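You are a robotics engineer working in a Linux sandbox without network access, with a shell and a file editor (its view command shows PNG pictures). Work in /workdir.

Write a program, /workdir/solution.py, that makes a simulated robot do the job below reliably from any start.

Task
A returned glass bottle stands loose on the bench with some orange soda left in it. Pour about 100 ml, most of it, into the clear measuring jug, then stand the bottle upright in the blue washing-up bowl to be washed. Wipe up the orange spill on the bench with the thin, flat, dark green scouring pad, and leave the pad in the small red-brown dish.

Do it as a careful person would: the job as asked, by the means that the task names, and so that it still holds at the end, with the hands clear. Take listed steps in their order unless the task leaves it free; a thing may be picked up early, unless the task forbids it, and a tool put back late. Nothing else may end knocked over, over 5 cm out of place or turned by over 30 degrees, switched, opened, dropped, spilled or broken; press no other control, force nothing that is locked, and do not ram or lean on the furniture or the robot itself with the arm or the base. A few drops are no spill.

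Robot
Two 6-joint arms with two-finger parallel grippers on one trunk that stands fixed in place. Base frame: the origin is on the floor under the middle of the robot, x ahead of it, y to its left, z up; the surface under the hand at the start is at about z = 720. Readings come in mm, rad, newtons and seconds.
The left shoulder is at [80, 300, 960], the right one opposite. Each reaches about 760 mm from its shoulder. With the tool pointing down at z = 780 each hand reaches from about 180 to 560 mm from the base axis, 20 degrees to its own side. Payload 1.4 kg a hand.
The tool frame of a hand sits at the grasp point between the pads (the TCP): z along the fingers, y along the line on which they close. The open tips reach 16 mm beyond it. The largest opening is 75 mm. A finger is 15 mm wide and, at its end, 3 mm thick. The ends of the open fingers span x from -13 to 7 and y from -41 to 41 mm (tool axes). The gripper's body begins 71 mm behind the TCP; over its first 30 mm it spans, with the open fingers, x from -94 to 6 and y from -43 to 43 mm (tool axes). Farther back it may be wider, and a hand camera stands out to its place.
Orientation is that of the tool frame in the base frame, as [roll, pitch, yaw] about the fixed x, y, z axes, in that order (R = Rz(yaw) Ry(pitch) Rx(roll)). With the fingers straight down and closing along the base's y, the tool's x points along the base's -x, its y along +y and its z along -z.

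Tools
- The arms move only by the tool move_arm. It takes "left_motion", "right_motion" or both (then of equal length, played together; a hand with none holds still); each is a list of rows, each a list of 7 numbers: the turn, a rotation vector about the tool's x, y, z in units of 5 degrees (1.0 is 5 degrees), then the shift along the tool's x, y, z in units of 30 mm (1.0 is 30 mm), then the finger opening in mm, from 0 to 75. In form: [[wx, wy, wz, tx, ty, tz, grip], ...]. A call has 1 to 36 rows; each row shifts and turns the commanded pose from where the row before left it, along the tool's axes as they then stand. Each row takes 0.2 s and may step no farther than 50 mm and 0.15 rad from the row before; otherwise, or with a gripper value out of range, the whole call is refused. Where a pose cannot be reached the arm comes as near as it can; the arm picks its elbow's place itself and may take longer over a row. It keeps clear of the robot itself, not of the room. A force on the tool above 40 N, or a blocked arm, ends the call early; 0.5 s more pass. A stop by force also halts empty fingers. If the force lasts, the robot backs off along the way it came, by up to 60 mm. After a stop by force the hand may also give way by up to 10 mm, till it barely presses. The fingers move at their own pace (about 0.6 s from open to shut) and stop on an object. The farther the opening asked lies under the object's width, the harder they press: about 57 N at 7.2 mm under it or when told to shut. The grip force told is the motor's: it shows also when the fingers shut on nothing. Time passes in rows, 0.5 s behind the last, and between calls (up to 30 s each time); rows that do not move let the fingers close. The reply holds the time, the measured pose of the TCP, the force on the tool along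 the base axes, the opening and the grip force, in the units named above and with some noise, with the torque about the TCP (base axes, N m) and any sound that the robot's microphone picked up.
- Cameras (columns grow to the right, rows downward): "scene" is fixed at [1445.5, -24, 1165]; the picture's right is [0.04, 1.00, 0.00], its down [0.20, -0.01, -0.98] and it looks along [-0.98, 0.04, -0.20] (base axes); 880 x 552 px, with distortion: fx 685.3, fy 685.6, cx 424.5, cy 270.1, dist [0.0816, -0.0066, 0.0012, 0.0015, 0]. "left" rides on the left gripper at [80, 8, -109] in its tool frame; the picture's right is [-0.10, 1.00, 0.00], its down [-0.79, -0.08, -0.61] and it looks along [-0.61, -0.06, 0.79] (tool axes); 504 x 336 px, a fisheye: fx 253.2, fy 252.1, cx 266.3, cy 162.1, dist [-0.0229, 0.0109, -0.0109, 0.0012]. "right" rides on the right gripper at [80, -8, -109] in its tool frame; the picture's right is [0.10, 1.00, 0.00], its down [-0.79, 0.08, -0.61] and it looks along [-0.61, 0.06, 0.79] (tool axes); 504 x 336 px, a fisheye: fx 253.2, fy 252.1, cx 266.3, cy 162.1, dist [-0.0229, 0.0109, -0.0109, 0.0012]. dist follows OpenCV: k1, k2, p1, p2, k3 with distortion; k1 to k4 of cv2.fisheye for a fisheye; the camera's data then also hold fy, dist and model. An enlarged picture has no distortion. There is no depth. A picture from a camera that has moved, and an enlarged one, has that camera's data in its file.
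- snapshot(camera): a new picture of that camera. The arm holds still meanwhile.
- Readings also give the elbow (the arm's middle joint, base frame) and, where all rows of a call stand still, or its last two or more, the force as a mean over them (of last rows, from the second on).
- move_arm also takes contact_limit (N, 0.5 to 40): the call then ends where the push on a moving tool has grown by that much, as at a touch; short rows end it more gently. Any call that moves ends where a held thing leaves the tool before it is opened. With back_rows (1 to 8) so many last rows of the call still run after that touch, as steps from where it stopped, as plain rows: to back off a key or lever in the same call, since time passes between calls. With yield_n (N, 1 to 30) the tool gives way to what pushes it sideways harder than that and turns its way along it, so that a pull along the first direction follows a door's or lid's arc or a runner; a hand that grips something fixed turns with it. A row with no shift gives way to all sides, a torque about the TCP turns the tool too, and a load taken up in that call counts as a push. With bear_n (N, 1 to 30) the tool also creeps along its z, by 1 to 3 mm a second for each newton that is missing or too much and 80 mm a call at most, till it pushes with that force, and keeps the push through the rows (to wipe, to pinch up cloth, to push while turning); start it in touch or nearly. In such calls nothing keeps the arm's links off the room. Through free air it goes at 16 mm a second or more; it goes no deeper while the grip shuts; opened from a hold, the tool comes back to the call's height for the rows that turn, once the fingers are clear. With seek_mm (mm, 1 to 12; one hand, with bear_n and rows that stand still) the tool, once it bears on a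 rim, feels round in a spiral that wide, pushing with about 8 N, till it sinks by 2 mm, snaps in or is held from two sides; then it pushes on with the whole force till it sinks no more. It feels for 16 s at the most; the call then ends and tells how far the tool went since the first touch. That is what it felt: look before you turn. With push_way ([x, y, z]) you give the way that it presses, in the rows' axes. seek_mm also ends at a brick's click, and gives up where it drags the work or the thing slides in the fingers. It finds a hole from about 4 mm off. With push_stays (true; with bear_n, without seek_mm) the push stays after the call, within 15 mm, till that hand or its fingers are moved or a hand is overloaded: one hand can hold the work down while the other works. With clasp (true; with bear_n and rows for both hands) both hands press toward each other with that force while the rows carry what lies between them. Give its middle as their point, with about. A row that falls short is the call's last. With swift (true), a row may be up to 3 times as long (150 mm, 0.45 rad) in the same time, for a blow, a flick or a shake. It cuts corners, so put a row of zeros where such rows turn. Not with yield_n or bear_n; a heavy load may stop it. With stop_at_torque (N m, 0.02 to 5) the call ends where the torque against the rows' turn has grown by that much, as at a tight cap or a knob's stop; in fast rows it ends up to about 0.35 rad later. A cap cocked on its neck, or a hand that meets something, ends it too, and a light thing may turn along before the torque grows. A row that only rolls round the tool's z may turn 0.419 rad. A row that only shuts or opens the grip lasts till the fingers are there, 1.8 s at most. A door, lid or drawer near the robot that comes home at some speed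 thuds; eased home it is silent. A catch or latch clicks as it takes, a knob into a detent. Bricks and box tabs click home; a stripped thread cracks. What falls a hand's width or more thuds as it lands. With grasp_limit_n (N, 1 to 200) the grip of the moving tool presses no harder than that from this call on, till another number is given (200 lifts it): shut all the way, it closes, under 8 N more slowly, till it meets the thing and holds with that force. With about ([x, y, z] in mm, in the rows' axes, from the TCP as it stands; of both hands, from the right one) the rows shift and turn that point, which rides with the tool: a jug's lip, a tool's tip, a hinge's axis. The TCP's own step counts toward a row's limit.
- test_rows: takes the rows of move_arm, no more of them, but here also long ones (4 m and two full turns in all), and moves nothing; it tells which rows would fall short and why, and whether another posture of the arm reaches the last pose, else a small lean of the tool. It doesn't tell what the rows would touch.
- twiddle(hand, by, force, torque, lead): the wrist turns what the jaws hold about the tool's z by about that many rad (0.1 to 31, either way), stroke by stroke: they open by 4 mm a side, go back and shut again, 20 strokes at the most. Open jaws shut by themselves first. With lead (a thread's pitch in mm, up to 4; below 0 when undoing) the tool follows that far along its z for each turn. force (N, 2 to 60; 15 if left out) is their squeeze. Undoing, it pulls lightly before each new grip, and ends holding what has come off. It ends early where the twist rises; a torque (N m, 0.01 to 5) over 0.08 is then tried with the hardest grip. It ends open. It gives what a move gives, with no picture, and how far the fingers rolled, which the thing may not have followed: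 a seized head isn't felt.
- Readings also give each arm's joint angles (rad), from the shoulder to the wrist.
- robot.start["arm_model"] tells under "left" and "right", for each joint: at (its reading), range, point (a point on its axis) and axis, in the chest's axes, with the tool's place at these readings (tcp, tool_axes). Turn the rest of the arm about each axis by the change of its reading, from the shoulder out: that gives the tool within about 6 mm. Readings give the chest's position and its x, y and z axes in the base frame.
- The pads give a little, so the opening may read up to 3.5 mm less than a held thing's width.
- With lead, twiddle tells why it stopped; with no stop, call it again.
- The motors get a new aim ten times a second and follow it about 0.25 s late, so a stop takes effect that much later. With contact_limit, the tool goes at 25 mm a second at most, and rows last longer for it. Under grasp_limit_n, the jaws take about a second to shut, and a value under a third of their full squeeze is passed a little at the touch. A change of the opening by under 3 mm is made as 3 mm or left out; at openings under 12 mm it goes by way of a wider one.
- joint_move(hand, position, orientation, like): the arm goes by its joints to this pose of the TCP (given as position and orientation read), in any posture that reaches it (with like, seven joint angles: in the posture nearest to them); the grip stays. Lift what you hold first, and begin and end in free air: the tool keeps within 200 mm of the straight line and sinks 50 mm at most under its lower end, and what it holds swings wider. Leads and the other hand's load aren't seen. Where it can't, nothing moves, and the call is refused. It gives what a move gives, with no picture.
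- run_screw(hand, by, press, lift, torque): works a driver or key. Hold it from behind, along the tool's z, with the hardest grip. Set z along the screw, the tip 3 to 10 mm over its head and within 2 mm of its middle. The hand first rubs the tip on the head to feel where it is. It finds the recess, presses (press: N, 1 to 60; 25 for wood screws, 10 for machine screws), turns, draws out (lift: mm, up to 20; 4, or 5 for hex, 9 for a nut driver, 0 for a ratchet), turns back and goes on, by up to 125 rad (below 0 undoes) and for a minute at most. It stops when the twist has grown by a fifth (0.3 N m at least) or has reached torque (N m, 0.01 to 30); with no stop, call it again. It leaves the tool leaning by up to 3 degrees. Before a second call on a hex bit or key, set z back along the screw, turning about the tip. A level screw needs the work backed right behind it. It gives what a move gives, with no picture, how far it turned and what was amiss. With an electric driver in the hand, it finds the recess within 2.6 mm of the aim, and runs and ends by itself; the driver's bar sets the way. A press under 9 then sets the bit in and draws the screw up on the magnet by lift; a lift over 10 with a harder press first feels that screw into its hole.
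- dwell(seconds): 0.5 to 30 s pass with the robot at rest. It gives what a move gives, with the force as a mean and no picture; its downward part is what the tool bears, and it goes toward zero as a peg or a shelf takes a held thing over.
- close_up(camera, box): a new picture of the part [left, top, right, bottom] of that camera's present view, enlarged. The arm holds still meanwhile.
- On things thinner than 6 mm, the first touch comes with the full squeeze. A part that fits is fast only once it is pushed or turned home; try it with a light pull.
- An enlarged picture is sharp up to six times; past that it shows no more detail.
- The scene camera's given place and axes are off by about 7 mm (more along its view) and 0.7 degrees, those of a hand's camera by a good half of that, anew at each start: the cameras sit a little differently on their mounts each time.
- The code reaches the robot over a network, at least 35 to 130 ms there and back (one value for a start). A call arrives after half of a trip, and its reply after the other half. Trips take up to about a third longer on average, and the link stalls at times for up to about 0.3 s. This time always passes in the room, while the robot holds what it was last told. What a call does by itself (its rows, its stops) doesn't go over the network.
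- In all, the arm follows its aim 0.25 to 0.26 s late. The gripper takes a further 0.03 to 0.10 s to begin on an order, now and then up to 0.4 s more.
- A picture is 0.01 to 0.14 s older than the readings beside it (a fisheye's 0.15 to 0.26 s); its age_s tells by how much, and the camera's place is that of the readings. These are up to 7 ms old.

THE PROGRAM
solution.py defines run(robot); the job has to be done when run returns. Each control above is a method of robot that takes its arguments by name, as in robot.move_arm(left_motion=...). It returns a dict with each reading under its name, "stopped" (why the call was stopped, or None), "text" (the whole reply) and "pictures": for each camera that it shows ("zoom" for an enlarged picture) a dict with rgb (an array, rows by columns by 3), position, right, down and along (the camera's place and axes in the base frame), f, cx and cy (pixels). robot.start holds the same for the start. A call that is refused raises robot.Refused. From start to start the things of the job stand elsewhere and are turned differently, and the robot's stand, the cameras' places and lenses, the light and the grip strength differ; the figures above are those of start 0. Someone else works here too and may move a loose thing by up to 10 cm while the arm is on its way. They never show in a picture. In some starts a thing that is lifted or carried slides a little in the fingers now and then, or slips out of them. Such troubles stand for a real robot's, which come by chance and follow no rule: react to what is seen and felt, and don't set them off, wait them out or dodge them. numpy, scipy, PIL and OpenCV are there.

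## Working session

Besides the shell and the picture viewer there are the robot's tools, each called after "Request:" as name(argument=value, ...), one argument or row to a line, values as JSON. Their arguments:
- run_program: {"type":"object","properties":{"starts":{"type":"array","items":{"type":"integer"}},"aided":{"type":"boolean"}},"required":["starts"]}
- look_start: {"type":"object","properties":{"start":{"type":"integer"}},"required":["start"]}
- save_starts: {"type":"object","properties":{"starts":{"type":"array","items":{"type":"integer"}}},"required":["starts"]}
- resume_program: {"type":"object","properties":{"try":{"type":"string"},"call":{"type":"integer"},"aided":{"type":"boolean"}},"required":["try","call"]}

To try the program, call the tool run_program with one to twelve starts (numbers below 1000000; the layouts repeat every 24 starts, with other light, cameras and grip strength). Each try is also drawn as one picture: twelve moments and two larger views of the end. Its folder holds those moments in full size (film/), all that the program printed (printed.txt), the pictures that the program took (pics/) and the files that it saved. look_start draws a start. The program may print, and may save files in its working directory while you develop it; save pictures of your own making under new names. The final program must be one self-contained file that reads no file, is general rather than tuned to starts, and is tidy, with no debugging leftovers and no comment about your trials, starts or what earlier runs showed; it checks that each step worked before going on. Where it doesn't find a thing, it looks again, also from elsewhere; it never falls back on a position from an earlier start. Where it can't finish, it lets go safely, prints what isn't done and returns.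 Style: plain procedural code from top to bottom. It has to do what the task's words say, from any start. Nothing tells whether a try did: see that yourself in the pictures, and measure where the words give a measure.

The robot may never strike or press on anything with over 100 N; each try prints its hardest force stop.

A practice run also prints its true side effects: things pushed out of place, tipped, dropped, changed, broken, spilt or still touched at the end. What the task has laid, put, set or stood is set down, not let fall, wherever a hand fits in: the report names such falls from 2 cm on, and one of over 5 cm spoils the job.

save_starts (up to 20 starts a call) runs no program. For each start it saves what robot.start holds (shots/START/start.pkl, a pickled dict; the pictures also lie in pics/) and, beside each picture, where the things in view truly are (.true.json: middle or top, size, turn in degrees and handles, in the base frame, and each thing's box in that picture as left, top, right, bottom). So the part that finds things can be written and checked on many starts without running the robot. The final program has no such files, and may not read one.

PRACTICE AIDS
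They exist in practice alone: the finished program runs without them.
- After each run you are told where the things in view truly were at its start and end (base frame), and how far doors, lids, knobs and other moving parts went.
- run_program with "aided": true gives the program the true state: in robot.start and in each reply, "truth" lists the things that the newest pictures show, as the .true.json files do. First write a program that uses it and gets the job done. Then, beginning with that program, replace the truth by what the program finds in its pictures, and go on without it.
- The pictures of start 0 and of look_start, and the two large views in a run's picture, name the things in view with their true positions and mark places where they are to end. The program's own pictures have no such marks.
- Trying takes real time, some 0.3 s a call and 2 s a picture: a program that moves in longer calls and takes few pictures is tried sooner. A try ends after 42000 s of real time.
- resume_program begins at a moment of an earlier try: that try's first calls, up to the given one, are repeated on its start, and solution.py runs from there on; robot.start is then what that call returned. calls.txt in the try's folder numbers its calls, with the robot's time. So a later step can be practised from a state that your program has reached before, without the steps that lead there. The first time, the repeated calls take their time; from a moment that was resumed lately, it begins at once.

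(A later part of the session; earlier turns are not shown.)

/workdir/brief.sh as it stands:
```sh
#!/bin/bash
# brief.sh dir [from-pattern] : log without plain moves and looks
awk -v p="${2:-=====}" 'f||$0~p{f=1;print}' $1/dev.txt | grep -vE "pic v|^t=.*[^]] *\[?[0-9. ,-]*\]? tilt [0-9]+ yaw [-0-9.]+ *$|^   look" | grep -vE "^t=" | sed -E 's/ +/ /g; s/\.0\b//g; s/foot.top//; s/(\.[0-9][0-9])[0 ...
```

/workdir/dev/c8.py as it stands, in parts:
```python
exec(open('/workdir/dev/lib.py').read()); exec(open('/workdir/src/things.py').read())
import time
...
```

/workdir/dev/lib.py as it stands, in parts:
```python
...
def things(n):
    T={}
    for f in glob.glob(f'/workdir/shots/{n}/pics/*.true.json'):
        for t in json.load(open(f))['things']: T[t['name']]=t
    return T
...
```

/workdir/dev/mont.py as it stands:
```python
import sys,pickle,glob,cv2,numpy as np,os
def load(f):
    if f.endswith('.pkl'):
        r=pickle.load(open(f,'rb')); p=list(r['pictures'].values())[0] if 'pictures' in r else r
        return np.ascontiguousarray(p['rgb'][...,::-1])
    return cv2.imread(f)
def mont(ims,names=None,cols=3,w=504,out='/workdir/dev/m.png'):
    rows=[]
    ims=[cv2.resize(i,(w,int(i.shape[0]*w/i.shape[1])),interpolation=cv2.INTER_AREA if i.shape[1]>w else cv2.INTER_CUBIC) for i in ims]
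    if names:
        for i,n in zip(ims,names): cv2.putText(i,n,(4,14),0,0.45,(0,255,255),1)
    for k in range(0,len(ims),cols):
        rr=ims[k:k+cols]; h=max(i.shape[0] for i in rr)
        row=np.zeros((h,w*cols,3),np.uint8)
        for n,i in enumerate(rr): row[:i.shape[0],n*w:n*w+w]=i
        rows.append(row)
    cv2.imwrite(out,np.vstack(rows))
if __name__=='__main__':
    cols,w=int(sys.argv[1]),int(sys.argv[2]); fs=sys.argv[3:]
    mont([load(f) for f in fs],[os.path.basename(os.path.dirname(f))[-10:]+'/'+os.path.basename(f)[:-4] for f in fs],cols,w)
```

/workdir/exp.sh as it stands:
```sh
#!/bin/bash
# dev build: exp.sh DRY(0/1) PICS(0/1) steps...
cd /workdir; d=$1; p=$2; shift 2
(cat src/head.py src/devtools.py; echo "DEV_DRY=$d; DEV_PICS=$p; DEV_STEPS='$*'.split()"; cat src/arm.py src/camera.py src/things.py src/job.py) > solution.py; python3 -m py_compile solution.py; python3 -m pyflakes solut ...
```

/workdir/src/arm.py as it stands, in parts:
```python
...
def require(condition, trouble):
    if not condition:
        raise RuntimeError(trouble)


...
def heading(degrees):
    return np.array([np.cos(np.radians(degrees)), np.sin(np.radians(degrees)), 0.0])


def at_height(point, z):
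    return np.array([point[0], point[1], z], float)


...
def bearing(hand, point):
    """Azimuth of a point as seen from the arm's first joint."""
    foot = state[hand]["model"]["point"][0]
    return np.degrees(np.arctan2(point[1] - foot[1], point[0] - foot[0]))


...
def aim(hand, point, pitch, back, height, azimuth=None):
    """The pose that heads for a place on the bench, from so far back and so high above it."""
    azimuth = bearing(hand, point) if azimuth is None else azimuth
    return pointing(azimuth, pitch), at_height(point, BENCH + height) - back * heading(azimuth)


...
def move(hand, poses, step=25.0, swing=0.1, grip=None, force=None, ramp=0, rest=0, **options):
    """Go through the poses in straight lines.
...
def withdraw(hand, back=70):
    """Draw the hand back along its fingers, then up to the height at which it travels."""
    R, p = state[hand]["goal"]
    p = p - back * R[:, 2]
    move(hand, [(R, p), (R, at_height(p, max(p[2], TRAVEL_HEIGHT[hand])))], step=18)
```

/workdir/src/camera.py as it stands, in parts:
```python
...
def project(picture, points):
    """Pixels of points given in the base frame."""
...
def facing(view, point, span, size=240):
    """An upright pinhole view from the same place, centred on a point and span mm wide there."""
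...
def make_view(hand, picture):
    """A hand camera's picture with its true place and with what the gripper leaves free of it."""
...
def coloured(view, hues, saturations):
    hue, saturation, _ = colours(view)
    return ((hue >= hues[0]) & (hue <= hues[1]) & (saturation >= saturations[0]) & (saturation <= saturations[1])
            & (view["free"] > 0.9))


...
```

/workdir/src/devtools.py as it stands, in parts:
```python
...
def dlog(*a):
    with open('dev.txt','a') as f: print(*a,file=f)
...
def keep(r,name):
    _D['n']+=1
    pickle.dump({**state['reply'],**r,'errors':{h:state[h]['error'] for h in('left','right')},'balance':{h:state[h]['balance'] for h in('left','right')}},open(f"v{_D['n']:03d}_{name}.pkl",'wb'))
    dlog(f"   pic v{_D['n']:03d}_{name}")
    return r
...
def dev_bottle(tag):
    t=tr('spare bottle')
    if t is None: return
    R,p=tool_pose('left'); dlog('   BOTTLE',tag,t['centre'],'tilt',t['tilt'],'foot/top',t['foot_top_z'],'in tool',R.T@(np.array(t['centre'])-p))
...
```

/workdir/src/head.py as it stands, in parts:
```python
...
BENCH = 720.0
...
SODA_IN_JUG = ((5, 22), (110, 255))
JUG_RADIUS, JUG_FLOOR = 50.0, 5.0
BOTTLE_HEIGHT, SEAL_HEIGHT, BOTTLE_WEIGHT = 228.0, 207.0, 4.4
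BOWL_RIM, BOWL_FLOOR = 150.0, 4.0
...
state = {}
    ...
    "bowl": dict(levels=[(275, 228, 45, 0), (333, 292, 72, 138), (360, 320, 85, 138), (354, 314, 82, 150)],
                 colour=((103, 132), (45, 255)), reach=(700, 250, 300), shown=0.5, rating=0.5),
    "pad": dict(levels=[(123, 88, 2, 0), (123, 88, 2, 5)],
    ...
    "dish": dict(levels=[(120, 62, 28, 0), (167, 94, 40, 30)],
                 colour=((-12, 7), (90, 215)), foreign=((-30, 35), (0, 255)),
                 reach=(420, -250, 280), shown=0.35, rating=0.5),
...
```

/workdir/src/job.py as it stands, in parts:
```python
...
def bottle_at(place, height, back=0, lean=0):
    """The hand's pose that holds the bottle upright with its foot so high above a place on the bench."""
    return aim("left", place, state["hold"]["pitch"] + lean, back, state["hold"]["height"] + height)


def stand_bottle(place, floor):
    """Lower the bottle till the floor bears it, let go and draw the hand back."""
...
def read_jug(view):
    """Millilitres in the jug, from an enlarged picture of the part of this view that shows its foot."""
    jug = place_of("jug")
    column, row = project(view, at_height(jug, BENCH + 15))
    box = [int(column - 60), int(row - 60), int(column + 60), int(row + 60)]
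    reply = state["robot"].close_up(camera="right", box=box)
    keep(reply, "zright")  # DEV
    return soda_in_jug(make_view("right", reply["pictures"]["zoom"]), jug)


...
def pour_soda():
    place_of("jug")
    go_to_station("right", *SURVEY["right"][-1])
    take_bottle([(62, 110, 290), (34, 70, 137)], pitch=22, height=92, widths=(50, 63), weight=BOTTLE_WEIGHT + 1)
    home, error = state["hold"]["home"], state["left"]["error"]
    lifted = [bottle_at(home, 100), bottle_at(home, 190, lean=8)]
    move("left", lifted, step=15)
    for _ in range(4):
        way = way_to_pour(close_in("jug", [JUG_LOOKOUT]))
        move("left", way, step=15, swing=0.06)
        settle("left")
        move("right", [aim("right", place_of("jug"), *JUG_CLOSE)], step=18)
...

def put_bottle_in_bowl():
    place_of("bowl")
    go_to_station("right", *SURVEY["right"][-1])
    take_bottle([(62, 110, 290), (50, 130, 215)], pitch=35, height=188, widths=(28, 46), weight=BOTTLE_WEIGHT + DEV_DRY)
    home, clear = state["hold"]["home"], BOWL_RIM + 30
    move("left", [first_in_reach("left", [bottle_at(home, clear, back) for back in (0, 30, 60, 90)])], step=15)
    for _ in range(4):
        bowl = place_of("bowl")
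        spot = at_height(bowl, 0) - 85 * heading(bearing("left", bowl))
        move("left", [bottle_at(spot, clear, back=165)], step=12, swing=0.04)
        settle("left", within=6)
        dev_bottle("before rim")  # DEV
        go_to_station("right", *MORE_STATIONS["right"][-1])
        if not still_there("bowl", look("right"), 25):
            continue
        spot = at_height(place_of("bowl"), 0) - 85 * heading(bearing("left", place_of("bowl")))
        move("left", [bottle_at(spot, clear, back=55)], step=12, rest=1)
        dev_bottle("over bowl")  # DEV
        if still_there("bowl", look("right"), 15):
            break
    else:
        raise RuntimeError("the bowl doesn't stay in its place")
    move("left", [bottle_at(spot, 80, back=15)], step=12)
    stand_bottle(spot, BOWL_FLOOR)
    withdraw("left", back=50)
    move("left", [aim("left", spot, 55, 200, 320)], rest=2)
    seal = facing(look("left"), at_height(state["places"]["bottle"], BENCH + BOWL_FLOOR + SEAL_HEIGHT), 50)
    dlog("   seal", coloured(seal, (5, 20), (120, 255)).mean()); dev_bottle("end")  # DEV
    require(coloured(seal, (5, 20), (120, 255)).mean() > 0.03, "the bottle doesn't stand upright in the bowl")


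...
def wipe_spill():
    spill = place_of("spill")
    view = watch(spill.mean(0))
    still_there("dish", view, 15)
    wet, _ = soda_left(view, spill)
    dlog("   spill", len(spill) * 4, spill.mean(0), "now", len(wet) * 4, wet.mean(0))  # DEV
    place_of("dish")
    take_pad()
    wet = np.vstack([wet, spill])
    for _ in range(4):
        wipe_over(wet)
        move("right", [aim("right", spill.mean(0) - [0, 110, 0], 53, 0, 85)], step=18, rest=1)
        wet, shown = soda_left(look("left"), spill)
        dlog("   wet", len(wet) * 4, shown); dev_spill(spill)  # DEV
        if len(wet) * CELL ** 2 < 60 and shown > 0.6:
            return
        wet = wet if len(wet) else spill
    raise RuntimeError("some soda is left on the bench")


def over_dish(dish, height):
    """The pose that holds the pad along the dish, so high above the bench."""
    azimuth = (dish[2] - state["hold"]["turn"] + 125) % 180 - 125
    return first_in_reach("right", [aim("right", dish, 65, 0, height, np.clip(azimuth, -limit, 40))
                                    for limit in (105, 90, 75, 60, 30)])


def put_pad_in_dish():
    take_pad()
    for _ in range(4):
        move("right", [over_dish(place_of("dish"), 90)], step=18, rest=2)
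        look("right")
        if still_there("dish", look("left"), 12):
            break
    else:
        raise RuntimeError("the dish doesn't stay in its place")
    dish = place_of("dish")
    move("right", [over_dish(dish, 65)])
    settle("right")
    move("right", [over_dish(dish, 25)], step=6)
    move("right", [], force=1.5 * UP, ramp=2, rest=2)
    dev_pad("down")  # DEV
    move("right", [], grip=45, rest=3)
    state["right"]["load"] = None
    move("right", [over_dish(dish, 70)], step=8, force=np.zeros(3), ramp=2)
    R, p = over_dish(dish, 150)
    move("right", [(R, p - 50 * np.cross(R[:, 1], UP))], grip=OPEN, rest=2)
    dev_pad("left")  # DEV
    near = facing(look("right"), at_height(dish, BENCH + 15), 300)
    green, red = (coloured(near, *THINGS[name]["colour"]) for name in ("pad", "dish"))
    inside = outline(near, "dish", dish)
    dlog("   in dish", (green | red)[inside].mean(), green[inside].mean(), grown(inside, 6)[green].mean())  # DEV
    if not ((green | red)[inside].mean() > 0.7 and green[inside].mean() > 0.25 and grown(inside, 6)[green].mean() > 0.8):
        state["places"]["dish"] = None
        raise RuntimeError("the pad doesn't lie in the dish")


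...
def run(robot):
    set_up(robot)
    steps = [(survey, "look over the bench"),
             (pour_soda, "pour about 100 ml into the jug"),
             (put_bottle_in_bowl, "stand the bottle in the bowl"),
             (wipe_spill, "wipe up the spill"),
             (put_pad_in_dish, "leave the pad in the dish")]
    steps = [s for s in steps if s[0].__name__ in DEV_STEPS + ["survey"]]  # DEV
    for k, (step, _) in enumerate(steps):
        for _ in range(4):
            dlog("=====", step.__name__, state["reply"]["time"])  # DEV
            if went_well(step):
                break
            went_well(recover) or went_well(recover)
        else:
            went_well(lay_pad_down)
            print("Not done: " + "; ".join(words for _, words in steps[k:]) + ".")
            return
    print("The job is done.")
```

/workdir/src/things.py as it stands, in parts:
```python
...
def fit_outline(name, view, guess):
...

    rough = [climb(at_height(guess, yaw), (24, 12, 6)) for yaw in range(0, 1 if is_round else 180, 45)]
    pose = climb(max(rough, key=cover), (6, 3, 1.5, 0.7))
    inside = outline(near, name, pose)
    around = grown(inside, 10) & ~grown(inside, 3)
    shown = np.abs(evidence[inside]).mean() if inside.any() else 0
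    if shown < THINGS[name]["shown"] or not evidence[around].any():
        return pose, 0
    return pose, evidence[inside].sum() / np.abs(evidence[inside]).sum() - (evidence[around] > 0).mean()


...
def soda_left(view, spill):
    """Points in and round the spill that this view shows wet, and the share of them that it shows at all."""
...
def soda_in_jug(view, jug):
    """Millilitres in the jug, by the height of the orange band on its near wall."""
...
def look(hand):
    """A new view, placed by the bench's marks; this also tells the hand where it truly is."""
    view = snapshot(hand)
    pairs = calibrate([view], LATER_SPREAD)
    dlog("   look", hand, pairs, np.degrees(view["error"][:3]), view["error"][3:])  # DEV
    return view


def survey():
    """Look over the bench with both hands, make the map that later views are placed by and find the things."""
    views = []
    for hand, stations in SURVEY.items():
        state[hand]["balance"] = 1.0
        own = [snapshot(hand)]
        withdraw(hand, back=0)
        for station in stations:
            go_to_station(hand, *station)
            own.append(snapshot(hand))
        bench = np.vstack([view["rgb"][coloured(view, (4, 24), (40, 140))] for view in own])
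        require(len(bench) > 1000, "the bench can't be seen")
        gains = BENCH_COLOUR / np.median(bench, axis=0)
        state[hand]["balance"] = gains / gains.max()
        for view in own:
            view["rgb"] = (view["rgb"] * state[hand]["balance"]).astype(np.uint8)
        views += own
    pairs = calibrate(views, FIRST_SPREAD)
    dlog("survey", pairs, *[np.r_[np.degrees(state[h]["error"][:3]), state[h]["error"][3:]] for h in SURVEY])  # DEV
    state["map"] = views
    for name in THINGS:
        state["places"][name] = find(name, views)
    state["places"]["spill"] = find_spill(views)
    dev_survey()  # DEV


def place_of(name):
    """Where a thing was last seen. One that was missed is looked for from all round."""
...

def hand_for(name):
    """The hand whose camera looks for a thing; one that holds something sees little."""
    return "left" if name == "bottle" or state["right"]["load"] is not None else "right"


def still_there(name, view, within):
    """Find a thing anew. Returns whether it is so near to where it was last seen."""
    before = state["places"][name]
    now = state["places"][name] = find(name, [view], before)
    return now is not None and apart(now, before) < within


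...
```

```bash
cd /workdir; python3 dev/c8.py 0 1 3 8 14 23 > dev/reg_before.txt; python3 - <<'EOF'
def sub(f,a,b,n=1):
    s=open(f).read(); assert s.count(a)>=1,(f,a); open(f,'w').write(s.replace(a,b) if n==0 else s.replace(a,b,n))
sub('src/head.py','colour=((-12, 7), (90, 215))','colour=((-12, 7), (65, 194))')
sub('src/things.py','''    return pose, evidence[inside].sum() / np.abs(evidence[inside]).sum() - (evidence[around] > 0).mean()
''','''    within, without = evidence[inside & (evidence != 0)], evidence[around & (evidence != 0)]
    return pose, within.mean() - (without > 0).mean()
''')
EOF
python3 dev/c8.py 0 1 3 8 14 23 > dev/reg_after.txt
python3 - <<'EOF'
import re,numpy as np
for f in('before','after'):
    t=open(f'/workdir/dev/reg_{f}.txt').read(); print(f)
    for n in('bottle','jug','bowl','pad','dish'):
        m=re.findall(n+r' (-?\d+),(-?\d+)(?:,(-?\d+)d)? r([\d.]+)',t); e=np.array([np.hypot(int(a),int(b)) for a,b,_,_ in m]); r=np.array([float(x[3]) for x in m])
        print(' ',n,len(m),'err med/max',np.median(e).round(),np.sort(e)[-4:].round(),'their ratings',r[np.argsort(e)[-4:]],'rating med',np.median(r))
EOF
```

```text
before
  bottle 71 err med/max 3.0 [ 6.  6. 13. 14.] their ratings [0.93 0.57 0.92 0.8 ] rating med 0.74
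  jug 64 err med/max 9.0 [18. 18. 21. 22.] their ratings [0.71 0.73 0.92 0.97] rating med 0.9
  bowl 44 err med/max 13.0 [ 50.  87. 150. 205.] their ratings [0.52 0.66 0.72 0.62] rating med 0.89
  pad 72 err med/max 8.0 [16. 16. 19. 42.] their ratings [0.96 0.96 0.73 0.78] rating med 0.925
  dish 59 err med/max 6.0 [ 17. 229. 270. 347.] their ratings [0.78 0.87 0.55 0.61] rating med 0.81
after
  bottle 71 err med/max 3.0 [ 6.  6. 13. 14.] their ratings [0.93 0.57 0.92 0.8 ] rating med 0.74
  jug 61 err med/max 9.0 [18. 18. 21. 22.] their ratings [0.64 0.7  0.82 0.95] rating med 0.86
  bowl 44 err med/max 13.0 [ 50.  87. 150. 205.] their ratings [0.51 0.61 0.7  0.59] rating med 0.875
  pad 72 err med/max 8.0 [16. 16. 19. 42.] their ratings [0.96 0.96 0.73 0.78] rating med 0.925
  dish 57 err med/max 6.0 [14. 15. 16. 21.] their ratings [0.81 0.88 0.71 0.8 ] rating med 0.89
```

```bash
cd /workdir; python3 - <<'EOF'
import re,numpy as np
for l in open('/workdir/dev/reg_after.txt'):
    if l.startswith('start'): print(l[:9],end=' '); continue
    m=re.search(r'bowl (-?\d+),(-?\d+)(?:,(-?\d+)d)? r([\d.]+)',l)
    if m: print(l.split()[0],int(np.hypot(int(m[1]),int(m[2]))),'r'+m[4],end=' | ')
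    if 'right_i' in l: print()
EOF
cat dev/e6.py | head -30
```

```text
start 0 p left_c 8 r0.84 | left_d 10 r0.92 | left_e 5 r0.85 | left_f 11 r0.83 | left_g 10 r0.83 | left_h 14 r0.79 | right_f 50 r0.51 | 
start 1 p left_b 3 r0.96 | left_c 10 r0.93 | left_d 7 r0.82 | left_e 1 r0.84 | left_f 8 r0.83 | left_g 9 r0.82 | left_h 24 r0.83 | right_e 86 r0.61 | right_f 26 r0.80 | 
start 3 p left_c 23 r0.89 | left_d 20 r0.92 | left_e 19 r0.87 | left_f 23 r0.93 | left_g 20 r0.88 | left_h 23 r0.92 | right_f 205 r0.59 | 
start 8 p left_c 5 r0.88 | left_d 5 r0.88 | left_e 3 r0.89 | left_f 7 r0.89 | left_g 5 r0.91 | left_h 21 r0.93 | right_e 150 r0.70 | right_f 36 r0.77 | 
start 14  left_c 17 r0.86 | left_d 13 r0.89 | left_e 12 r0.86 | left_f 16 r0.83 | left_g 13 r0.91 | left_h 21 r0.88 | right_f 32 r0.66 | 
start 23  left_c 2 r0.88 | left_d 3 r0.94 | left_e 3 r0.85 | left_f 11 r0.88 | left_g 34 r0.94 | left_h 26 r0.88 | 
def run(robot):
    set_up(robot); state['scene']=robot.start['pictures']['scene']
    keep({'pictures':{'left':robot.start['pictures']['left']}},'left_start'); keep({'pictures':{'right':robot.start['pictures']['right']}},'right_start')
    b=np.array(truth('spare bottle')['centre']); j=jug_axis(truth('measuring jug')); P=at_height(truth('scouring pad')['centre'],720); D=at_height(truth('soap dish')['centre'],720)
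    V=lambda *a: np.array(a,float)
    def go(hand,name,*poses,**k):
        s=move(hand,list(poses),step=35,swing=0.13,rest=1,**k); snap(hand,'_'+name)
    go('left','a',(pointing(0,90),V(380,300,985)))
    go('left','b',(pointing(-35,80),V(380,280,1000)))
    go('left','c',(pointing(-25,62),V(400,200,1020)))
    go('left','d',(pointing(-5,50),V(480,260,1030)))
    go('left','e',(pointing(-25,55),V(520,130,1020)))
    az=bearing('left',b); G=at_height(b,812)
    go('left','f',(pointing(az,55),at_height(G-90*heading(az),1010)))
    go('left','g',(pointing(az,40),G-70*heading(az)+120*UP))
    go('left','h',(pointing(az,25),G-55*heading(az)+50*UP))
    go('left','i',(pointing(az,22),G-55*heading(az)+15*UP))
    move('left',[(pointing(az,40),G-70*heading(az)+120*UP),(pointing(0,70),V(380,300,1000))])
    go('right','a',(pointing(0,90),V(400,-280,980)))
    go('right','b',(pointing(35,85),V(380,-250,980)))
    go('right','c',(pointing(30,65),V(480,-220,950)))
    go('right','d',(pointing(30,60),P+150*UP-90*heading(30)))
    go('right','e',(pointing(33,48),P+90*UP-30*heading(33)))
    O=j-170*heading(45)+50*UP
    go('right','f',(pointing(45,50),O+130*UP))
    go('right','g',(pointing(45,42),O+15*UP))
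    go('right','h',(pointing(45,50),O+130*UP),(pointing(25,85),V(450,-130,880)))
    go('right','i',(pointing(0,85),D+150*UP-10*heading(0)))
```

```bash
cd /workdir; awk '/===== put_bottle/{f=1} /===== put_pad/{exit} f' runs/019_start2/dev.txt | grep -v "pic v" | sed -E 's/ +/ /g; s/ yaw [-0-9.]+//' | cut -c1-170
```

```text
===== put_bottle_in_bowl 76.8
t=77.9 r p=430 -200 965 err=0 0 -5 / 0.5 0.1 -0.2 j4=-0.006 q3=1.23 F=-4 -1 -2 w=75.0 [498.0, 117.0, 834.0] tilt 0 
t=80.3 l p=398 155 1011 err=-3 -0 1 / -0.1 -0.3 -0.2 j4=-0.005 q3=1.65 F=-5 1 -2 w=74.8 [498.0, 117.0, 834.0] tilt 0 
 look left 8 [ 0.03 0.2 -1.87] [-2.17 -1.4 2.08]
 find bottle [501.07 114.52 0. ] 0.39 true [498. 117.] -131.0
t=82.5 l p=379 164 935 err=-3 -1 -0 / 0.1 0.3 0.2 j4=0.008 q3=2.24 F=4 -2 1 w=74.8 [498.0, 117.0, 834.0] tilt 0 
 look left 8 [ 0.35 0.25 -1.63] [-2.28 -1.4 0.66]
 find bottle [502.01 113.91 0. ] 0.72 true [498. 117.] -131.0
t=83.9 l p=380 165 934 err=-2 0 -1 / 0.3 0.3 0.3 j4=0.008 q3=2.24 F=-1 -1 -1 w=74.8 [498.0, 117.0, 834.0] tilt 0 
t=86.8 l p=500 115 910 err=-2 1 2 / 0.2 0.2 0.4 j4=0.021 q3=2.08 F=-5 3 0 w=74.8 [498.0, 117.0, 834.0] tilt 0 
t=87.8 l p=505 113 911 err=3 -1 3 / -0.2 -0.9 0.1 j4=0.008 q3=2.08 F=-2 0 -0 w=74.8 [498.0, 117.0, 834.0] tilt 0 
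t=88.8 l p=502 114 908 err=0 -0 -0 / 0.0 -0.0 0.0 j4=0.008 q3=2.08 F=-3 1 1 w=74.8 [498.0, 117.0, 834.0] tilt 0 
t=90.5 l p=503 113 908 err=1 -1 0 / 0.0 -0.2 -0.1 j4=0.006 q3=2.08 F=-3 1 0 w=38.9 [498.0, 117.0, 834.0] tilt 0 
t=93.1 l p=505 114 958 err=3 -0 -10 / 0.2 0.4 -0.0 j4=0.083 q3=1.94 F=-0 -0 -8 w=38.9 [497.0, 118.0, 882.0] tilt 1 
 BOTTLE lifted [497.0, 118.0, 882.0] tilt 1 foot/top [767.0, 996.0] in tool [67.29 1.01 37.16]
t=95.5 l p=507 111 1083 err=5 -2 -6 / -0.0 -0.1 -0.1 j4=0.078 q3=1.50 F=-7 2 -11 w=38.9 [501.0, 116.0, 1006.0] tilt 1 
t=98.0 l p=566 204 1088 err=0 1 -0 / 0.1 -0.5 -0.2 j4=0.084 q3=1.33 F=-7 1 -10 w=37.8 [560.0, 205.0, 1009.0] tilt 0 
 BOTTLE before rim [560.0, 205.0, 1009.0] tilt 0 foot/top [895.0, 1123.0] in tool [68.99 -0.17 39.73]
t=100.4 r p=501 -131 988 err=1 -1 -12 / -0.3 1.1 -0.6 j4=0.001 q3=1.35 F=5 1 2 w=75.0 [560.0, 205.0, 1010.0] tilt 0 
 look right 7 [ 0.94 -1.39 -1.62] [ 5.99 0.55 16.52]
 find bowl [815.19 160.94 132.5 ] 0.85 true [806. 170.] -45.0
t=103.6 l p=671 188 1076 err=-6 2 -13 / 0.1 -0.6 -0.2 j4=0.083 q3=0.34 F=1 0 -4 w=37.8 [666.0, 189.0, 995.0] tilt 0 
 BOTTLE over bowl [666.0, 189.0, 995.0] tilt 0 foot/top [881.0, 1110.0] in tool [69.48 -0.41 41.3 ]
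 look right 7 [ 1.88 -3.02 -2.13] [-2.69 0.04 8.43]
 find bowl [815.14 169.42 141.66] 0.85 true [806. 170.] -45.0
t=106.5 l p=714 181 979 err=-2 2 -9 / 0.1 0.5 -0.3 j4=0.040 q3=0.42 F=-12 2 -7 w=37.8 [708.0, 182.0, 899.0] tilt 1 
t=108.0 l p=734 179 942 err=2 2 4 / -0.1 -0.8 -0.3 j4=0.089 q3=0.40 F=8 -2 -4 w=37.8 [728.0, 180.0, 860.0] tilt 1 
t=109.0 l p=731 177 929 err=-1 1 -9 / 0.0 0.6 0.0 j4=0.050 q3=0.44 F=5 -0 -5 w=37.8 [724.0, 180.0, 847.0] tilt 1 
t=110.1 l p=729 178 925 err=-2 2 -12 / 0.3 1.4 0.3 j4=0.049 q3=0.41 F=-8 2 -6 w=37.8 [722.0, 182.0, 844.0] tilt 2 
t=111.0 l p=729 177 924 err=-2 1 -13 / 0.4 1.5 0.2 j4=0.041 q3=0.42 F=7 -1 -5 w=37.8 [721.0, 182.0, 843.0] tilt 2 
 BOTTLE over floor [721.0, 182.0, 843.0] tilt 2 foot/top [728.0, 958.0] in tool [70.71 2.95 41.41]
t=112.6 l p=736 176 919 err=4 -0 10 / -0.1 -1.2 0.2 j4=0.058 q3=0.56 F=8 -0 -1 w=37.8 [730.0, 180.0, 838.0] tilt 1 
t=114.6 l p=734 176 916 err=2 -0 7 / 0.1 -0.7 -0.0 j4=-0.047 q3=0.59 F=1 0 3 w=37.8 [729.0, 180.0, 838.0] tilt 0 
 BOTTLE on floor [729.0, 180.0, 838.0] tilt 0 foot/top [724.0, 952.0] in tool [67.73 2.83 39.63]
t=115.9 l p=728 177 902 err=-4 0 -7 / 0.4 1.6 0.0 j4=-0.017 q3=0.60 F=3 -1 1 w=75.0 [729.0, 180.0, 838.0] tilt 0 
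 BOTTLE let go [729.0, 180.0, 838.0] tilt 0 foot/top [724.0, 952.0] in tool [51.42 3.17 38.73]
t=117.9 l p=672 187 939 err=1 -0 -16 / 0.7 2.8 0.1 j4=0.009 q3=1.10 F=13 -3 1 w=75.0 [729.0, 180.0, 838.0] tilt 0 
t=119.3 l p=631 194 982 err=0 -0 -8 / 0.3 0.8 0.2 j4=0.003 q3=1.34 F=0 0 -2 w=75.0 [729.0, 180.0, 838.0] tilt 0 
t=121.2 l p=535 212 1039 err=1 -0 -1 / 0.1 0.3 0.1 j4=0.005 q3=1.08 F=4 -0 1 w=75.0 [729.0, 180.0, 838.0] tilt 0 
 look left 7 [ 0.35 0.43 -1.97] [-1.25 -3.35 3.62]
 seal 0.05873263888888889
 BOTTLE end [729.0, 180.0, 838.0] tilt 0 foot/top [724.0, 952.0] in tool [-45.22 4.24 278.34]
===== wipe_spill 121.2
t=125.1 l p=465 60 933 err=1 0 3 / 0.1 -0.2 0.7 j4=-0.001 q3=1.35 F=-3 0 -0 w=75.0 [729.0, 180.0, 838.0] tilt 0 
 look left 8 [ 0.32 0.69 -2.17] [-1.95 3.79 -0.06]
 find dish [ 408.75 -306.38 -31.64] 0.58 true [ 408. -301.] 146.0
 spill 5156 [ 484.12 -130.15 720. ] now 5108 [ 483.51 -130.95 720. ]
t=128.5 r p=617 -254 848 err=-2 2 -2 / 0.2 -0.1 0.2 j4=-0.000 q3=1.11 F=-7 0 0 w=75.0 [729.0, 180.0, 838.0] tilt 0 
 look right 5 [ 0.11 -4.06 -0.92] [-3.57 0.43 6.99]
 find pad [ 688.41 -250.9 36.59] 0.95 true [ 689. -245.] None
t=130.7 r p=654 -254 779 err=0 -0 -1 / 0.4 -0.4 -0.4 j4=-0.001 q3=1.14 F=3 -0 1 w=75.0 [729.0, 180.0, 838.0] tilt 0 
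 look right 4 [ 0.52 -3.95 -0.6 ] [-3.64 -2.44 9.54]
 find pad [ 688.83 -250.06 216.18] 0.95 true [ 689. -245.] None
t=132.1 r p=674 -254 753 err=-3 -3 -2 / 0.2 -0.2 -0.7 j4=-0.016 q3=0.94 F=-14 -1 2 w=75.0 [729.0, 180.0, 838.0] tilt 0 
t=133.0 r p=679 -251 756 err=2 -0 1 / 0.1 -0.1 -0.2 j4=-0.005 q3=0.87 F=-6 -0 1 w=75.0 [729.0, 180.0, 838.0] tilt 0 
t=134.6 r p=680 -251 742 err=2 0 2 / 0.2 0.4 -0.2 j4=0.014 q3=0.83 F=-8 -1 2 w=75.0 [729.0, 180.0, 838.0] tilt 0 
t=136.4 r p=680 -251 738 err=1 0 -2 / -0.0 0.6 0.0 j4=-0.058 q3=0.83 F=-5 -0 8 w=75.0 [729.0, 180.0, 838.0] tilt 0 
t=142.3 r p=681 -248 738 err=3 3 -2 / 0.2 -0.0 0.4 j4=-0.072 q3=0.83 F=-2 -0 6 w=6.3 [729.0, 180.0, 838.0] tilt 0 
t=144.9 r p=662 -250 778 err=4 2 -12 / 0.0 0.5 0.3 j4=-0.007 q3=1.02 F=6 0 -1 w=3.4 [729.0, 180.0, 838.0] tilt 0 
 pad held 3.4
t=147.9 r p=488 -128 771 err=4 3 -9 / -0.3 1.2 0.1 j4=0.009 q3=1.85 F=5 3 -3 w=2.9 [729.0, 180.0, 838.0] tilt 0 
t=148.8 r p=483 -130 781 err=-1 1 1 / 0.2 -0.1 -0.0 j4=0.004 q3=1.91 F=4 2 -1 w=2.9 [729.0, 180.0, 838.0] tilt 0 
t=150.8 r p=486 -129 751 err=2 1 11 / 0.6 -1.1 -0.1 j4=0.006 q3=1.92 F=-0 0 3 w=2.9 [729.0, 180.0, 838.0] tilt 0 
t=152.8 r p=478 -132 742 err=-5 -2 2 / -0.1 0.5 -0.1 j4=-0.023 q3=1.93 F=-1 -1 4 w=2.9 [729.0, 180.0, 838.0] tilt 0 
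t=160.6 r p=447 -157 740 err=-37 -27 0 / 1.2 0.4 0.2 j4=-0.039 q3=2.13 F=-2 0 3 w=2.9 [729.0, 180.0, 838.0] tilt 0 
t=168.3 r p=498 -123 742 err=14 8 2 / -0.7 0.3 -0.6 j4=-0.023 q3=1.81 F=0 -1 3 w=2.9 [729.0, 180.0, 838.0] tilt 0 
t=171.9 r p=486 -141 740 err=2 -10 0 / -0.8 -0.5 -0.8 j4=-0.038 q3=1.92 F=4 -1 2 w=2.9 [729.0, 180.0, 838.0] tilt 0 
t=174.3 r p=479 -135 801 err=-4 -4 -4 / -0.4 0.0 -0.2 j4=-0.013 q3=1.91 F=-1 0 -3 w=2.9 [729.0, 180.0, 838.0] tilt 0 
t=176.4 r p=483 -240 805 err=-2 1 -0 / -0.0 0.0 0.8 j4=0.008 q3=2.03 F=1 1 -2 w=2.9 [729.0, 180.0, 838.0] tilt 0 
 look left 8 [ 0.34 0.67 -2.12] [-2.09 3.86 -0.28]
 wet 0 1.0
```

```bash
cd /workdir; grep -oE "(left|right)_[a-z]+ .*bowl [-0-9]+,[-0-9]+,[-0-9]+d" dev/reg_after.txt | sed -E 's/ .*bowl [-0-9]+,[-0-9]+,/ /' | tr '\n' ' '; grep -h "find bowl" runs/019*/dev.txt
```

```text
left_c 3d left_d 1d left_e 2d left_f 4d left_g 2d left_h 5d right_f 39d left_b 0d left_c 5d left_d 5d left_e 7d left_f 4d left_g 7d left_h -5d right_e 2d right_f 35d left_c 1d left_d -1d left_e 0d left_f 2d left_g -4d left_h -0d right_f 11d left_c 3d left_d 2d left_e 4d left_f 2d left_g 0d left_h 83d right_e 2d right_f 37d left_c 2d left_d 0d left_e 2d left_f 2d left_g 81d left_h 77d right_f 37d left_c 2d left_d 2d left_e 4d left_f 3d left_g -7d left_h -90d    find bowl [812.12 313.07 136.66] 0.96 true [806. 311.] -45.0
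   find bowl [815.62 317.94 127.93] 0.89 true [806. 311.] -45.0
   find bowl [812.52 322.95 131.67] 0.89 true [806. 311.] -45.0
   find bowl [811.59 156.07 135.  ] 0.96 true [806. 170.] -45.0
   find bowl [815.19 160.94 132.5 ] 0.85 true [806. 170.] -45.0
   find bowl [815.14 169.42 141.66] 0.85 true [806. 170.] -45.0
```

```bash
cd /workdir; python3 - <<'EOF'
def sub(f,a,b,n=1):
    s=open(f).read(); assert s.count(a)>=1,(f,a); open(f,'w').write(s.replace(a,b) if n==0 else s.replace(a,b,n))
J='src/job.py'; T='src/things.py'; H='src/head.py'
sub(H,'reach=(700, 250, 300), shown=0.5, rating=0.5)','reach=(700, 250, 300), shown=0.5, rating=0.6)')
sub(J,'[(62, 110, 290), (34, 70, 137)]','[(56, 140, 285), (38, 80, 135)]')
sub(J,'[(62, 110, 290), (50, 130, 215)]','[(56, 140, 285), (50, 130, 215)]')
sub(J,'''    jug = place_of("jug")
    column, row = project(view, at_height(jug, BENCH + 15))
    box = [int(column - 60), int(row - 60), int(column + 60), int(row + 60)]
    reply = state["robot"].close_up(camera="right", box=box)
    keep(reply, "zright")  # DEV
    return soda_in_jug(make_view("right", reply["pictures"]["zoom"]), jug)
''','''    jug = place_of("jug")
    return soda_in_jug(enlarged(view, at_height(jug, BENCH + 15)), jug)
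''')
sub(T,'''def survey():''','''def enlarged(view, point):
    """A new, enlarged picture of the part of this view round a point."""
    column, row = np.clip(project(view, point), 60, np.array(view["free"].shape[::-1]) - 60).astype(int).tolist()
    reply = state["robot"].close_up(camera=view["hand"], box=[column - 60, row - 60, column + 60, row + 60])
    keep(reply, "z" + view["hand"])  # DEV
    return make_view(view["hand"], reply["pictures"]["zoom"])


def survey():''')
sub(T,'''def hand_for(name):
    """The hand whose camera looks for a thing; one that holds something sees little."""
    return "left" if name == "bottle" or state["right"]["load"] is not None else "right"
''','''def hand_for(name):
    """The hand whose camera looks for a thing."""
    return "left" if name == "bottle" else "right"
''')
sub(J,'''        bowl = place_of("bowl")
        spot = at_height(bowl, 0) - 85 * heading(bearing("left", bowl))
        move("left", [bottle_at(spot, clear, back=165)], step=12, swing=0.04)''','''        move("left", [bottle_at(spot_in_bowl(), clear, back=160)], step=12, swing=0.04)''')
sub(J,'''        spot = at_height(place_of("bowl"), 0) - 85 * heading(bearing("left", place_of("bowl")))
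        move("left", [bottle_at(spot, clear, back=55)], step=12, rest=1)''','''        move("left", [bottle_at(spot_in_bowl(), clear, back=50)], step=12, rest=1)''')
sub(J,'''    move("left", [bottle_at(spot, 80, back=15)], step=12)
    stand_bottle(spot, BOWL_FLOOR)
    withdraw("left", back=50)
    move("left", [aim("left", spot, 55, 200, 320)], rest=2)
    seal = facing(look("left"), at_height(state["places"]["bottle"], BENCH + BOWL_FLOOR + SEAL_HEIGHT), 50)
    dlog("   seal", coloured(seal, (5, 20), (120, 255)).mean()); dev_bottle("end")  # DEV
    require(coloured(seal, (5, 20), (120, 255)).mean() > 0.03, "the bottle doesn't stand upright in the bowl")
''','''    move("left", [bottle_at(spot_in_bowl(), 80, back=15)], step=12)
    stand_bottle(spot_in_bowl(), BOWL_FLOOR)
    withdraw("left", back=50)


def check_bottle_upright():
    """The orange seal in the bottle's neck has to show straight over the place where it was set down."""
    seal = at_height(place_of("bottle"), BENCH + BOWL_FLOOR + SEAL_HEIGHT)
    for back, height in ((200, 320), (240, 300), (170, 340)):
        move("left", [aim("left", seal, 55, back, height)], rest=2)
        orange = coloured(facing(enlarged(look("left"), seal), seal, 60), *SEAL_COLOUR)
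        dlog("   seal", orange.mean()); dev_bottle("end")  # DEV
        if orange.mean() > 0.012:
            return
    raise RuntimeError("the bottle doesn't stand upright in the bowl")
''')
sub(J,'''def put_bottle_in_bowl():''','''def spot_in_bowl():
    """A place on the bowl's floor that is near enough for the left arm and clear of the wall."""
    bowl = place_of("bowl")
    return at_height(bowl, 0) - 90 * heading(bearing("left", bowl))


def put_bottle_in_bowl():''')
sub(J,'home, clear = state["hold"]["home"], BOWL_RIM + 30','home, clear = state["hold"]["home"], BOWL_RIM + 35')
sub(H,'JUG_RADIUS, JUG_FLOOR','SEAL_COLOUR = ((2, 22), (90, 255))\nJUG_RADIUS, JUG_FLOOR')
sub(J,'''             (put_bottle_in_bowl, "stand the bottle in the bowl"),
''','''             (put_bottle_in_bowl, "put the bottle in the bowl"),
             (check_bottle_upright, "have the bottle stand upright there"),
''')
sub(J,'''    still_there("dish", view, 15)
    wet, _ = soda_left(view, spill)''','''    wet, _ = soda_left(view, spill)''')
sub(J,'''        move("right", [over_dish(place_of("dish"), 90)], step=18, rest=2)
        look("right")
        if still_there("dish", look("left"), 12):
            break''','''        move("right", [over_dish(place_of("dish"), 110)], step=18, rest=2)
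        if still_there("dish", look("right"), 15):
            break''')
EOF
./exp.sh 1 1 wipe_spill put_pad_in_dish
```

```text
(no output)
```

Request:
run_program(
  starts=[2,1,3,9],
  aided=true,
)

```text
start 2: the program ran to its end; ended at 94 s after 54 calls; force stops 0; side effects: none; picture: runs/020_start2/film.png
truly, at the start (base frame, mm): spare bottle middle [494.0, 117.0, 834.0], turned -132.0 degrees; measuring jug middle [676.0, -73.0, 792.0], turned 43.0 degrees; washing up bowl middle [806.0, 170.0, 795.0], turned -45.0 degrees; scouring pad middle [689.0, -245.0, 723.0], its own corners [[714.0, -169.0, 723.0], [614.0, -245.0, 723.0], [663.0, -319.0, 725.0], [762.0, -244.0, 723.0]], 100% lying open; soap dish middle [408.0, -301.0, 735.0], turned 146.0 degrees; clean bottle middle [388.0, -526.0, 842.0], turned 83.0 degrees; clean bottle middle [325.0, -559.0, 842.0], turned -36.0 degrees; marble opener middle [258.0, -498.0, 729.0], turned -176.0 degrees; clean bottle middle [421.0, -588.0, 842.0], turned 111.0 degrees; clean bottle middle [359.0, -620.0, 842.0], turned -13.0 degrees; clean bottle middle [454.0, -649.0, 842.0], turned 124.0 degrees; clean bottle middle [394.0, -682.0, 842.0], turned -57.0 degrees; clean bottle middle [487.0, -708.0, 842.0], turned 122.0 degrees; clean bottle middle [331.0, -714.0, 842.0], turned -65.0 degrees; clean bottle crate middle [379.0, -729.0, 895.0], turned -61.0 degrees; clean bottle middle [425.0, -743.0, 842.0], turned -14.0 degrees
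truly, at the end (base frame, mm): spare bottle middle [494.0, 117.0, 834.0], turned -132.0 degrees; measuring jug middle [676.0, -73.0, 792.0], turned 43.0 degrees; washing up bowl middle [806.0, 170.0, 795.0], turned -45.0 degrees; scouring pad middle [424.0, -305.0, 735.0], its own corners [[485.0, -307.0, 758.0], [389.0, -256.0, 727.0], [368.0, -279.0, 729.0], [447.0, -346.0, 727.0]], 64% lying open; soap dish middle [408.0, -301.0, 735.0], turned 146.0 degrees; clean bottle middle [388.0, -526.0, 842.0], turned 83.0 degrees; marble opener middle [258.0, -498.0, 729.0], turned -176.0 degrees; clean bottle middle [325.0, -559.0, 842.0], turned -36.0 degrees; clean bottle middle [421.0, -588.0, 842.0], turned 111.0 degrees; clean bottle middle [359.0, -620.0, 842.0], turned -13.0 degrees; clean bottle middle [454.0, -649.0, 842.0], turned 124.0 degrees; clean bottle middle [394.0, -682.0, 842.0], turned -57.0 degrees
The job is done.

start 1: the program ran to its end; ended at 99 s after 57 calls; force stops 0; side effects: none; picture: runs/020_start1/film.png
truly, at the start (base frame, mm): spare bottle middle [474.0, 231.0, 834.0], turned -23.0 degrees; measuring jug middle [710.0, 67.0, 792.0], turned -45.0 degrees; washing up bowl middle [806.0, 311.0, 795.0], turned -45.0 degrees; scouring pad middle [689.0, -104.0, 723.0], its own corners [[714.0, -28.0, 723.0], [614.0, -103.0, 723.0], [663.0, -177.0, 725.0], [762.0, -102.0, 723.0]], 100% lying open; soap dish middle [409.0, -170.0, 735.0], turned 61.0 degrees; clean bottle middle [388.0, -384.0, 842.0], turned 83.0 degrees; clean bottle middle [421.0, -447.0, 842.0], turned 111.0 degrees; clean bottle middle [325.0, -418.0, 842.0], turned -36.0 degrees; clean bottle middle [454.0, -508.0, 842.0],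 turned 124.0 degrees; clean bottle middle [394.0, -541.0, 842.0], turned -57.0 degrees; clean bottle middle [487.0, -566.0, 842.0], turned 122.0 degrees; marble opener middle [258.0, -357.0, 729.0], turned -176.0 degrees; clean bottle middle [425.0, -601.0, 842.0], turned -14.0 degrees; clean bottle crate middle [379.0, -588.0, 895.0], turned -61.0 degrees; clean bottle middle [521.0, -628.0, 842.0], turned 99.0 degrees; clean bottle middle [364.0, -634.0, 842.0], turned -26.0 degrees
truly, at the end (base frame, mm): spare bottle middle [474.0, 231.0, 834.0], turned -23.0 degrees; measuring jug middle [710.0, 67.0, 792.0], turned -45.0 degrees; washing up bowl middle [806.0, 311.0, 795.0], turned -45.0 degrees; scouring pad middle [416.0, -174.0, 733.0], its own corners [[419.0, -123.0, 726.0], [362.0, -199.0, 726.0], [408.0, -226.0, 727.0], [468.0, -151.0, 758.0]], 69% lying open; soap dish middle [409.0, -170.0, 735.0], turned 60.0 degrees; clean bottle middle [388.0, -384.0, 842.0], turned 83.0 degrees; clean bottle middle [325.0, -418.0, 842.0], turned -36.0 degrees; marble opener middle [258.0, -357.0, 729.0], turned -176.0 degrees; clean bottle middle [421.0, -447.0, 842.0], turned 111.0 degrees; clean bottle middle [359.0, -479.0, 842.0], turned -13.0 degrees; clean bottle middle [454.0, -508.0, 842.0], turned 124.0 degrees; clean bottle middle [394.0, -541.0, 842.0], turned -57.0 degrees; clean bottle middle [487.0, -566.0, 842.0], turned 122.0 degrees; clean bottle crate middle [379.0, -588.0, 895.0], turned -61.0 degrees; clean bottle middle [425.0, -601.0, 842.0], turned -14.0 degrees; clean bottle middle [364.0, -634.0, 842.0], turned -26.0 degrees
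The job is done.

start 3: the program ran to its end; ended at 95 s after 52 calls; force stops 0; side effects: loose bottle is still touched; picture: runs/020_start3/film.png
truly, at the start (base frame, mm): spare bottle middle [401.0, 91.0, 834.0], turned 43.0 degrees; measuring jug middle [591.0, -40.0, 792.0], turned 148.0 degrees; washing up bowl middle [771.0, 205.0, 795.0], turned -45.0 degrees; scouring pad middle [654.0, -210.0, 723.0], its own corners [[679.0, -134.0, 723.0], [579.0, -209.0, 723.0], [627.0, -283.0, 725.0], [727.0, -208.0, 723.0]], 100% lying open; soap dish middle [470.0, -327.0, 735.0], turned 93.0 degrees; clean bottle middle [353.0, -490.0, 842.0], turned 83.0 degrees; clean bottle middle [290.0, -524.0, 842.0], turned -36.0 degrees; clean bottle middle [385.0, -553.0, 842.0], turned 111.0 degrees; marble opener middle [223.0, -463.0, 729.0], turned -176.0 degrees; clean bottle middle [324.0, -585.0, 842.0], turned -13.0 degrees; clean bottle middle [419.0, -614.0, 842.0], turned 124.0 degrees; clean bottle middle [358.0, -647.0, 842.0], turned -57.0 degrees; clean bottle middle [452.0, -673.0, 842.0], turned 122.0 degrees; clean bottle middle [295.0, -679.0, 842.0], turned -65.0 degrees; clean bottle crate middle [343.0, -694.0, 895.0], turned -61.0 degrees; clean bottle middle [390.0, -707.0, 842.0], turned -14.0 degrees
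truly, at the end (base frame, mm): spare bottle middle [392.0, 75.0, 837.0], turned 43.0 degrees; measuring jug middle [591.0, -40.0, 792.0], turned 148.0 degrees; washing up bowl middle [771.0, 205.0, 795.0], turned -45.0 degrees; scouring pad middle [452.0, -330.0, 737.0], its own corners [[478.0, -357.0, 728.0], [470.0, -272.0, 732.0], [467.0, -284.0, 728.0], [426.0, -369.0, 764.0]], 47% lying open; soap dish middle [468.0, -327.0, 735.0], turned 94.0 degrees; clean bottle middle [353.0, -490.0, 842.0], turned 83.0 degrees; clean bottle middle [385.0, -553.0, 842.0], turned 111.0 degrees; clean bottle middle [290.0, -524.0, 842.0], turned -36.0 degrees; marble opener middle [223.0, -463.0, 729.0], turned -176.0 degrees; clean bottle middle [419.0, -614.0, 842.0], turned 124.0 degrees; clean bottle middle [324.0, -585.0, 842.0], turned -13.0 degrees; clean bottle middle [358.0, -647.0, 842.0], turned -57.0 degrees; clean bottle middle [452.0, -673.0, 842.0], turned 122.0 degrees; clean bottle crate middle [343.0, -694.0, 895.0], turned -61.0 degrees; clean bottle middle [390.0, -707.0, 842.0], turned -14.0 degrees; clean bottle middle [295.0, -679.0, 842.0], turned -65.0 degrees
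The job is done.

start 9: the program ran to its end; ended at 102 s after 63 calls; force stops 0; side effects: none; picture: runs/020_start9/film.png
truly, at the start (base frame, mm): spare bottle middle [552.0, 125.0, 834.0], turned -159.0 degrees; measuring jug middle [627.0, -19.0, 792.0], turned -136.0 degrees; washing up bowl middle [771.0, 205.0, 795.0], turned -45.0 degrees; scouring pad middle [654.0, -210.0, 723.0], its own corners [[679.0, -134.0, 723.0], [579.0, -209.0, 723.0], [627.0, -283.0, 725.0], [727.0, -208.0, 723.0]], 100% lying open; soap dish middle [443.0, -346.0, 735.0], turned -3.0 degrees; clean bottle middle [353.0, -490.0, 842.0], turned 83.0 degrees; clean bottle middle [290.0, -524.0, 842.0], turned -36.0 degrees; clean bottle middle [385.0, -553.0, 842.0], turned 111.0 degrees; marble opener middle [223.0, -463.0, 729.0], turned -176.0 degrees; clean bottle middle [324.0, -585.0, 842.0], turned -13.0 degrees; clean bottle middle [419.0, -614.0, 842.0], turned 124.0 degrees; clean bottle middle [358.0, -647.0, 842.0], turned -57.0 degrees; clean bottle middle [452.0, -673.0, 842.0], turned 122.0 degrees; clean bottle middle [295.0, -679.0, 842.0], turned -65.0 degrees; clean bottle crate middle [343.0, -694.0, 895.0], turned -61.0 degrees; clean bottle middle [390.0, -707.0, 842.0], turned -14.0 degrees
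truly, at the end (base frame, mm): spare bottle middle [552.0, 125.0, 834.0], turned -159.0 degrees; measuring jug middle [627.0, -19.0, 792.0], turned -136.0 degrees; washing up bowl middle [771.0, 205.0, 795.0], turned -45.0 degrees; scouring pad middle [449.0, -352.0, 735.0], its own corners [[483.0, -331.0, 727.0], [430.0, -313.0, 726.0], [403.0, -335.0, 727.0], [492.0, -374.0, 727.0]], 52% lying open; soap dish middle [443.0, -346.0, 735.0], turned -4.0 degrees; clean bottle middle [353.0, -490.0, 842.0], turned 83.0 degrees; clean bottle middle [290.0, -524.0, 842.0], turned -36.0 degrees; clean bottle middle [385.0, -553.0, 842.0], turned 111.0 degrees; marble opener middle [223.0, -463.0, 729.0], turned -176.0 degrees; clean bottle middle [324.0, -585.0, 842.0], turned -13.0 degrees; clean bottle middle [419.0, -614.0, 842.0], turned 124.0 degrees; clean bottle middle [358.0, -647.0, 842.0], turned -57.0 degrees; clean bottle middle [452.0, -673.0, 842.0], turned 122.0 degrees; clean bottle middle [295.0, -679.0, 842.0], turned -65.0 degrees; clean bottle crate middle [343.0, -694.0, 895.0], turned -61.0 degrees; clean bottle middle [390.0, -707.0, 842.0], turned -14.0 degrees
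The job is done.
```

```bash
cd /workdir; for s in 2 1 3 9; do ./brief.sh runs/020_start$s "===== wipe" 150 | grep -vE "find pad|====="; echo; done; python3 dev/mont.py 4 400 $(for s in 2 1 3 9; do ls runs/020_start$s/v*_right.pkl | tail -1; done) $(for s in 2 1 3 9; do ls runs/020_start$s/v*_spill.pkl | tail -1; done)
```

```text
 spill 5164 [ 484.39 -130.19 720. ] now 5164 [ 484.25 -130.86 720. ]
 pad held 4.4
 wet 0 1
 find dish [ 406.99 -301.42 143.44] 0.6 true [ 408. -301.] 146
 PAD down [419, -309, 734] 755 0.57 dish [408, -301, 735] 146
 PAD left [424, -305, 735] 758 0.64 dish [408, -301, 735] 146
 in dish 0.88 0.39 0.99

 spill 5276 [486.77 16.38 720. ] now 3656 [485.42 14.73 720. ]
 pad held 8
 wet 0 1
 find dish None 0.5 true [ 409. -170.] 61
 find dish [ 414.48 -169.09 61.17] 0.95 true [ 409. -170.] 61
 find dish [ 413.45 -170.19 61.87] 0.78 true [ 409. -170.] 61
 PAD down [418, -170, 733] 754 0.55 dish [409, -170, 735] 60
 PAD left [416, -174, 733] 758 0.69 dish [409, -170, 735] 60
 in dish 0.86 0.47 1

 spill 4372 [442.02 -96.68 720. ] now 4056 [443.31 -93.72 720. ]
 pad held 7.3
 wet 56 1
 find dish [ 456.49 -339.46 90.7 ] 0.62 true [ 470. -327.] 93
 PAD down [465, -335, 738] 770 0.37 dish [470, -327, 735] 93
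 PAD left [452, -330, 737] 764 0.47 dish [468, -327, 735] 94
 in dish 0.76 0.31 1

 spill 5276 [449.88 -94.58 720. ] now 5384 [449.68 -95.71 720. ]
 pad held 5.8
 wet 0 1
 find dish None 0.5 true [ 443. -346.] -3
 find dish [ 444.7 -345.31 -2.11] 0.9 true [ 443. -346.] -3
 find dish None 0.5 true [ 443. -346.] -3
 find dish [ 445.35 -345.13 -2.11] 0.91 true [ 443. -346.] -3
 find dish [ 446.07 -345.49 177.19] 0.94 true [ 443. -346.] -3
 PAD down [453, -348, 733] 749 0.45 dish [443, -346, 735] -4
 PAD left [449, -352, 735] 750 0.52 dish [443, -346, 735] -4
 in dish 0.84 0.31 0.91
```

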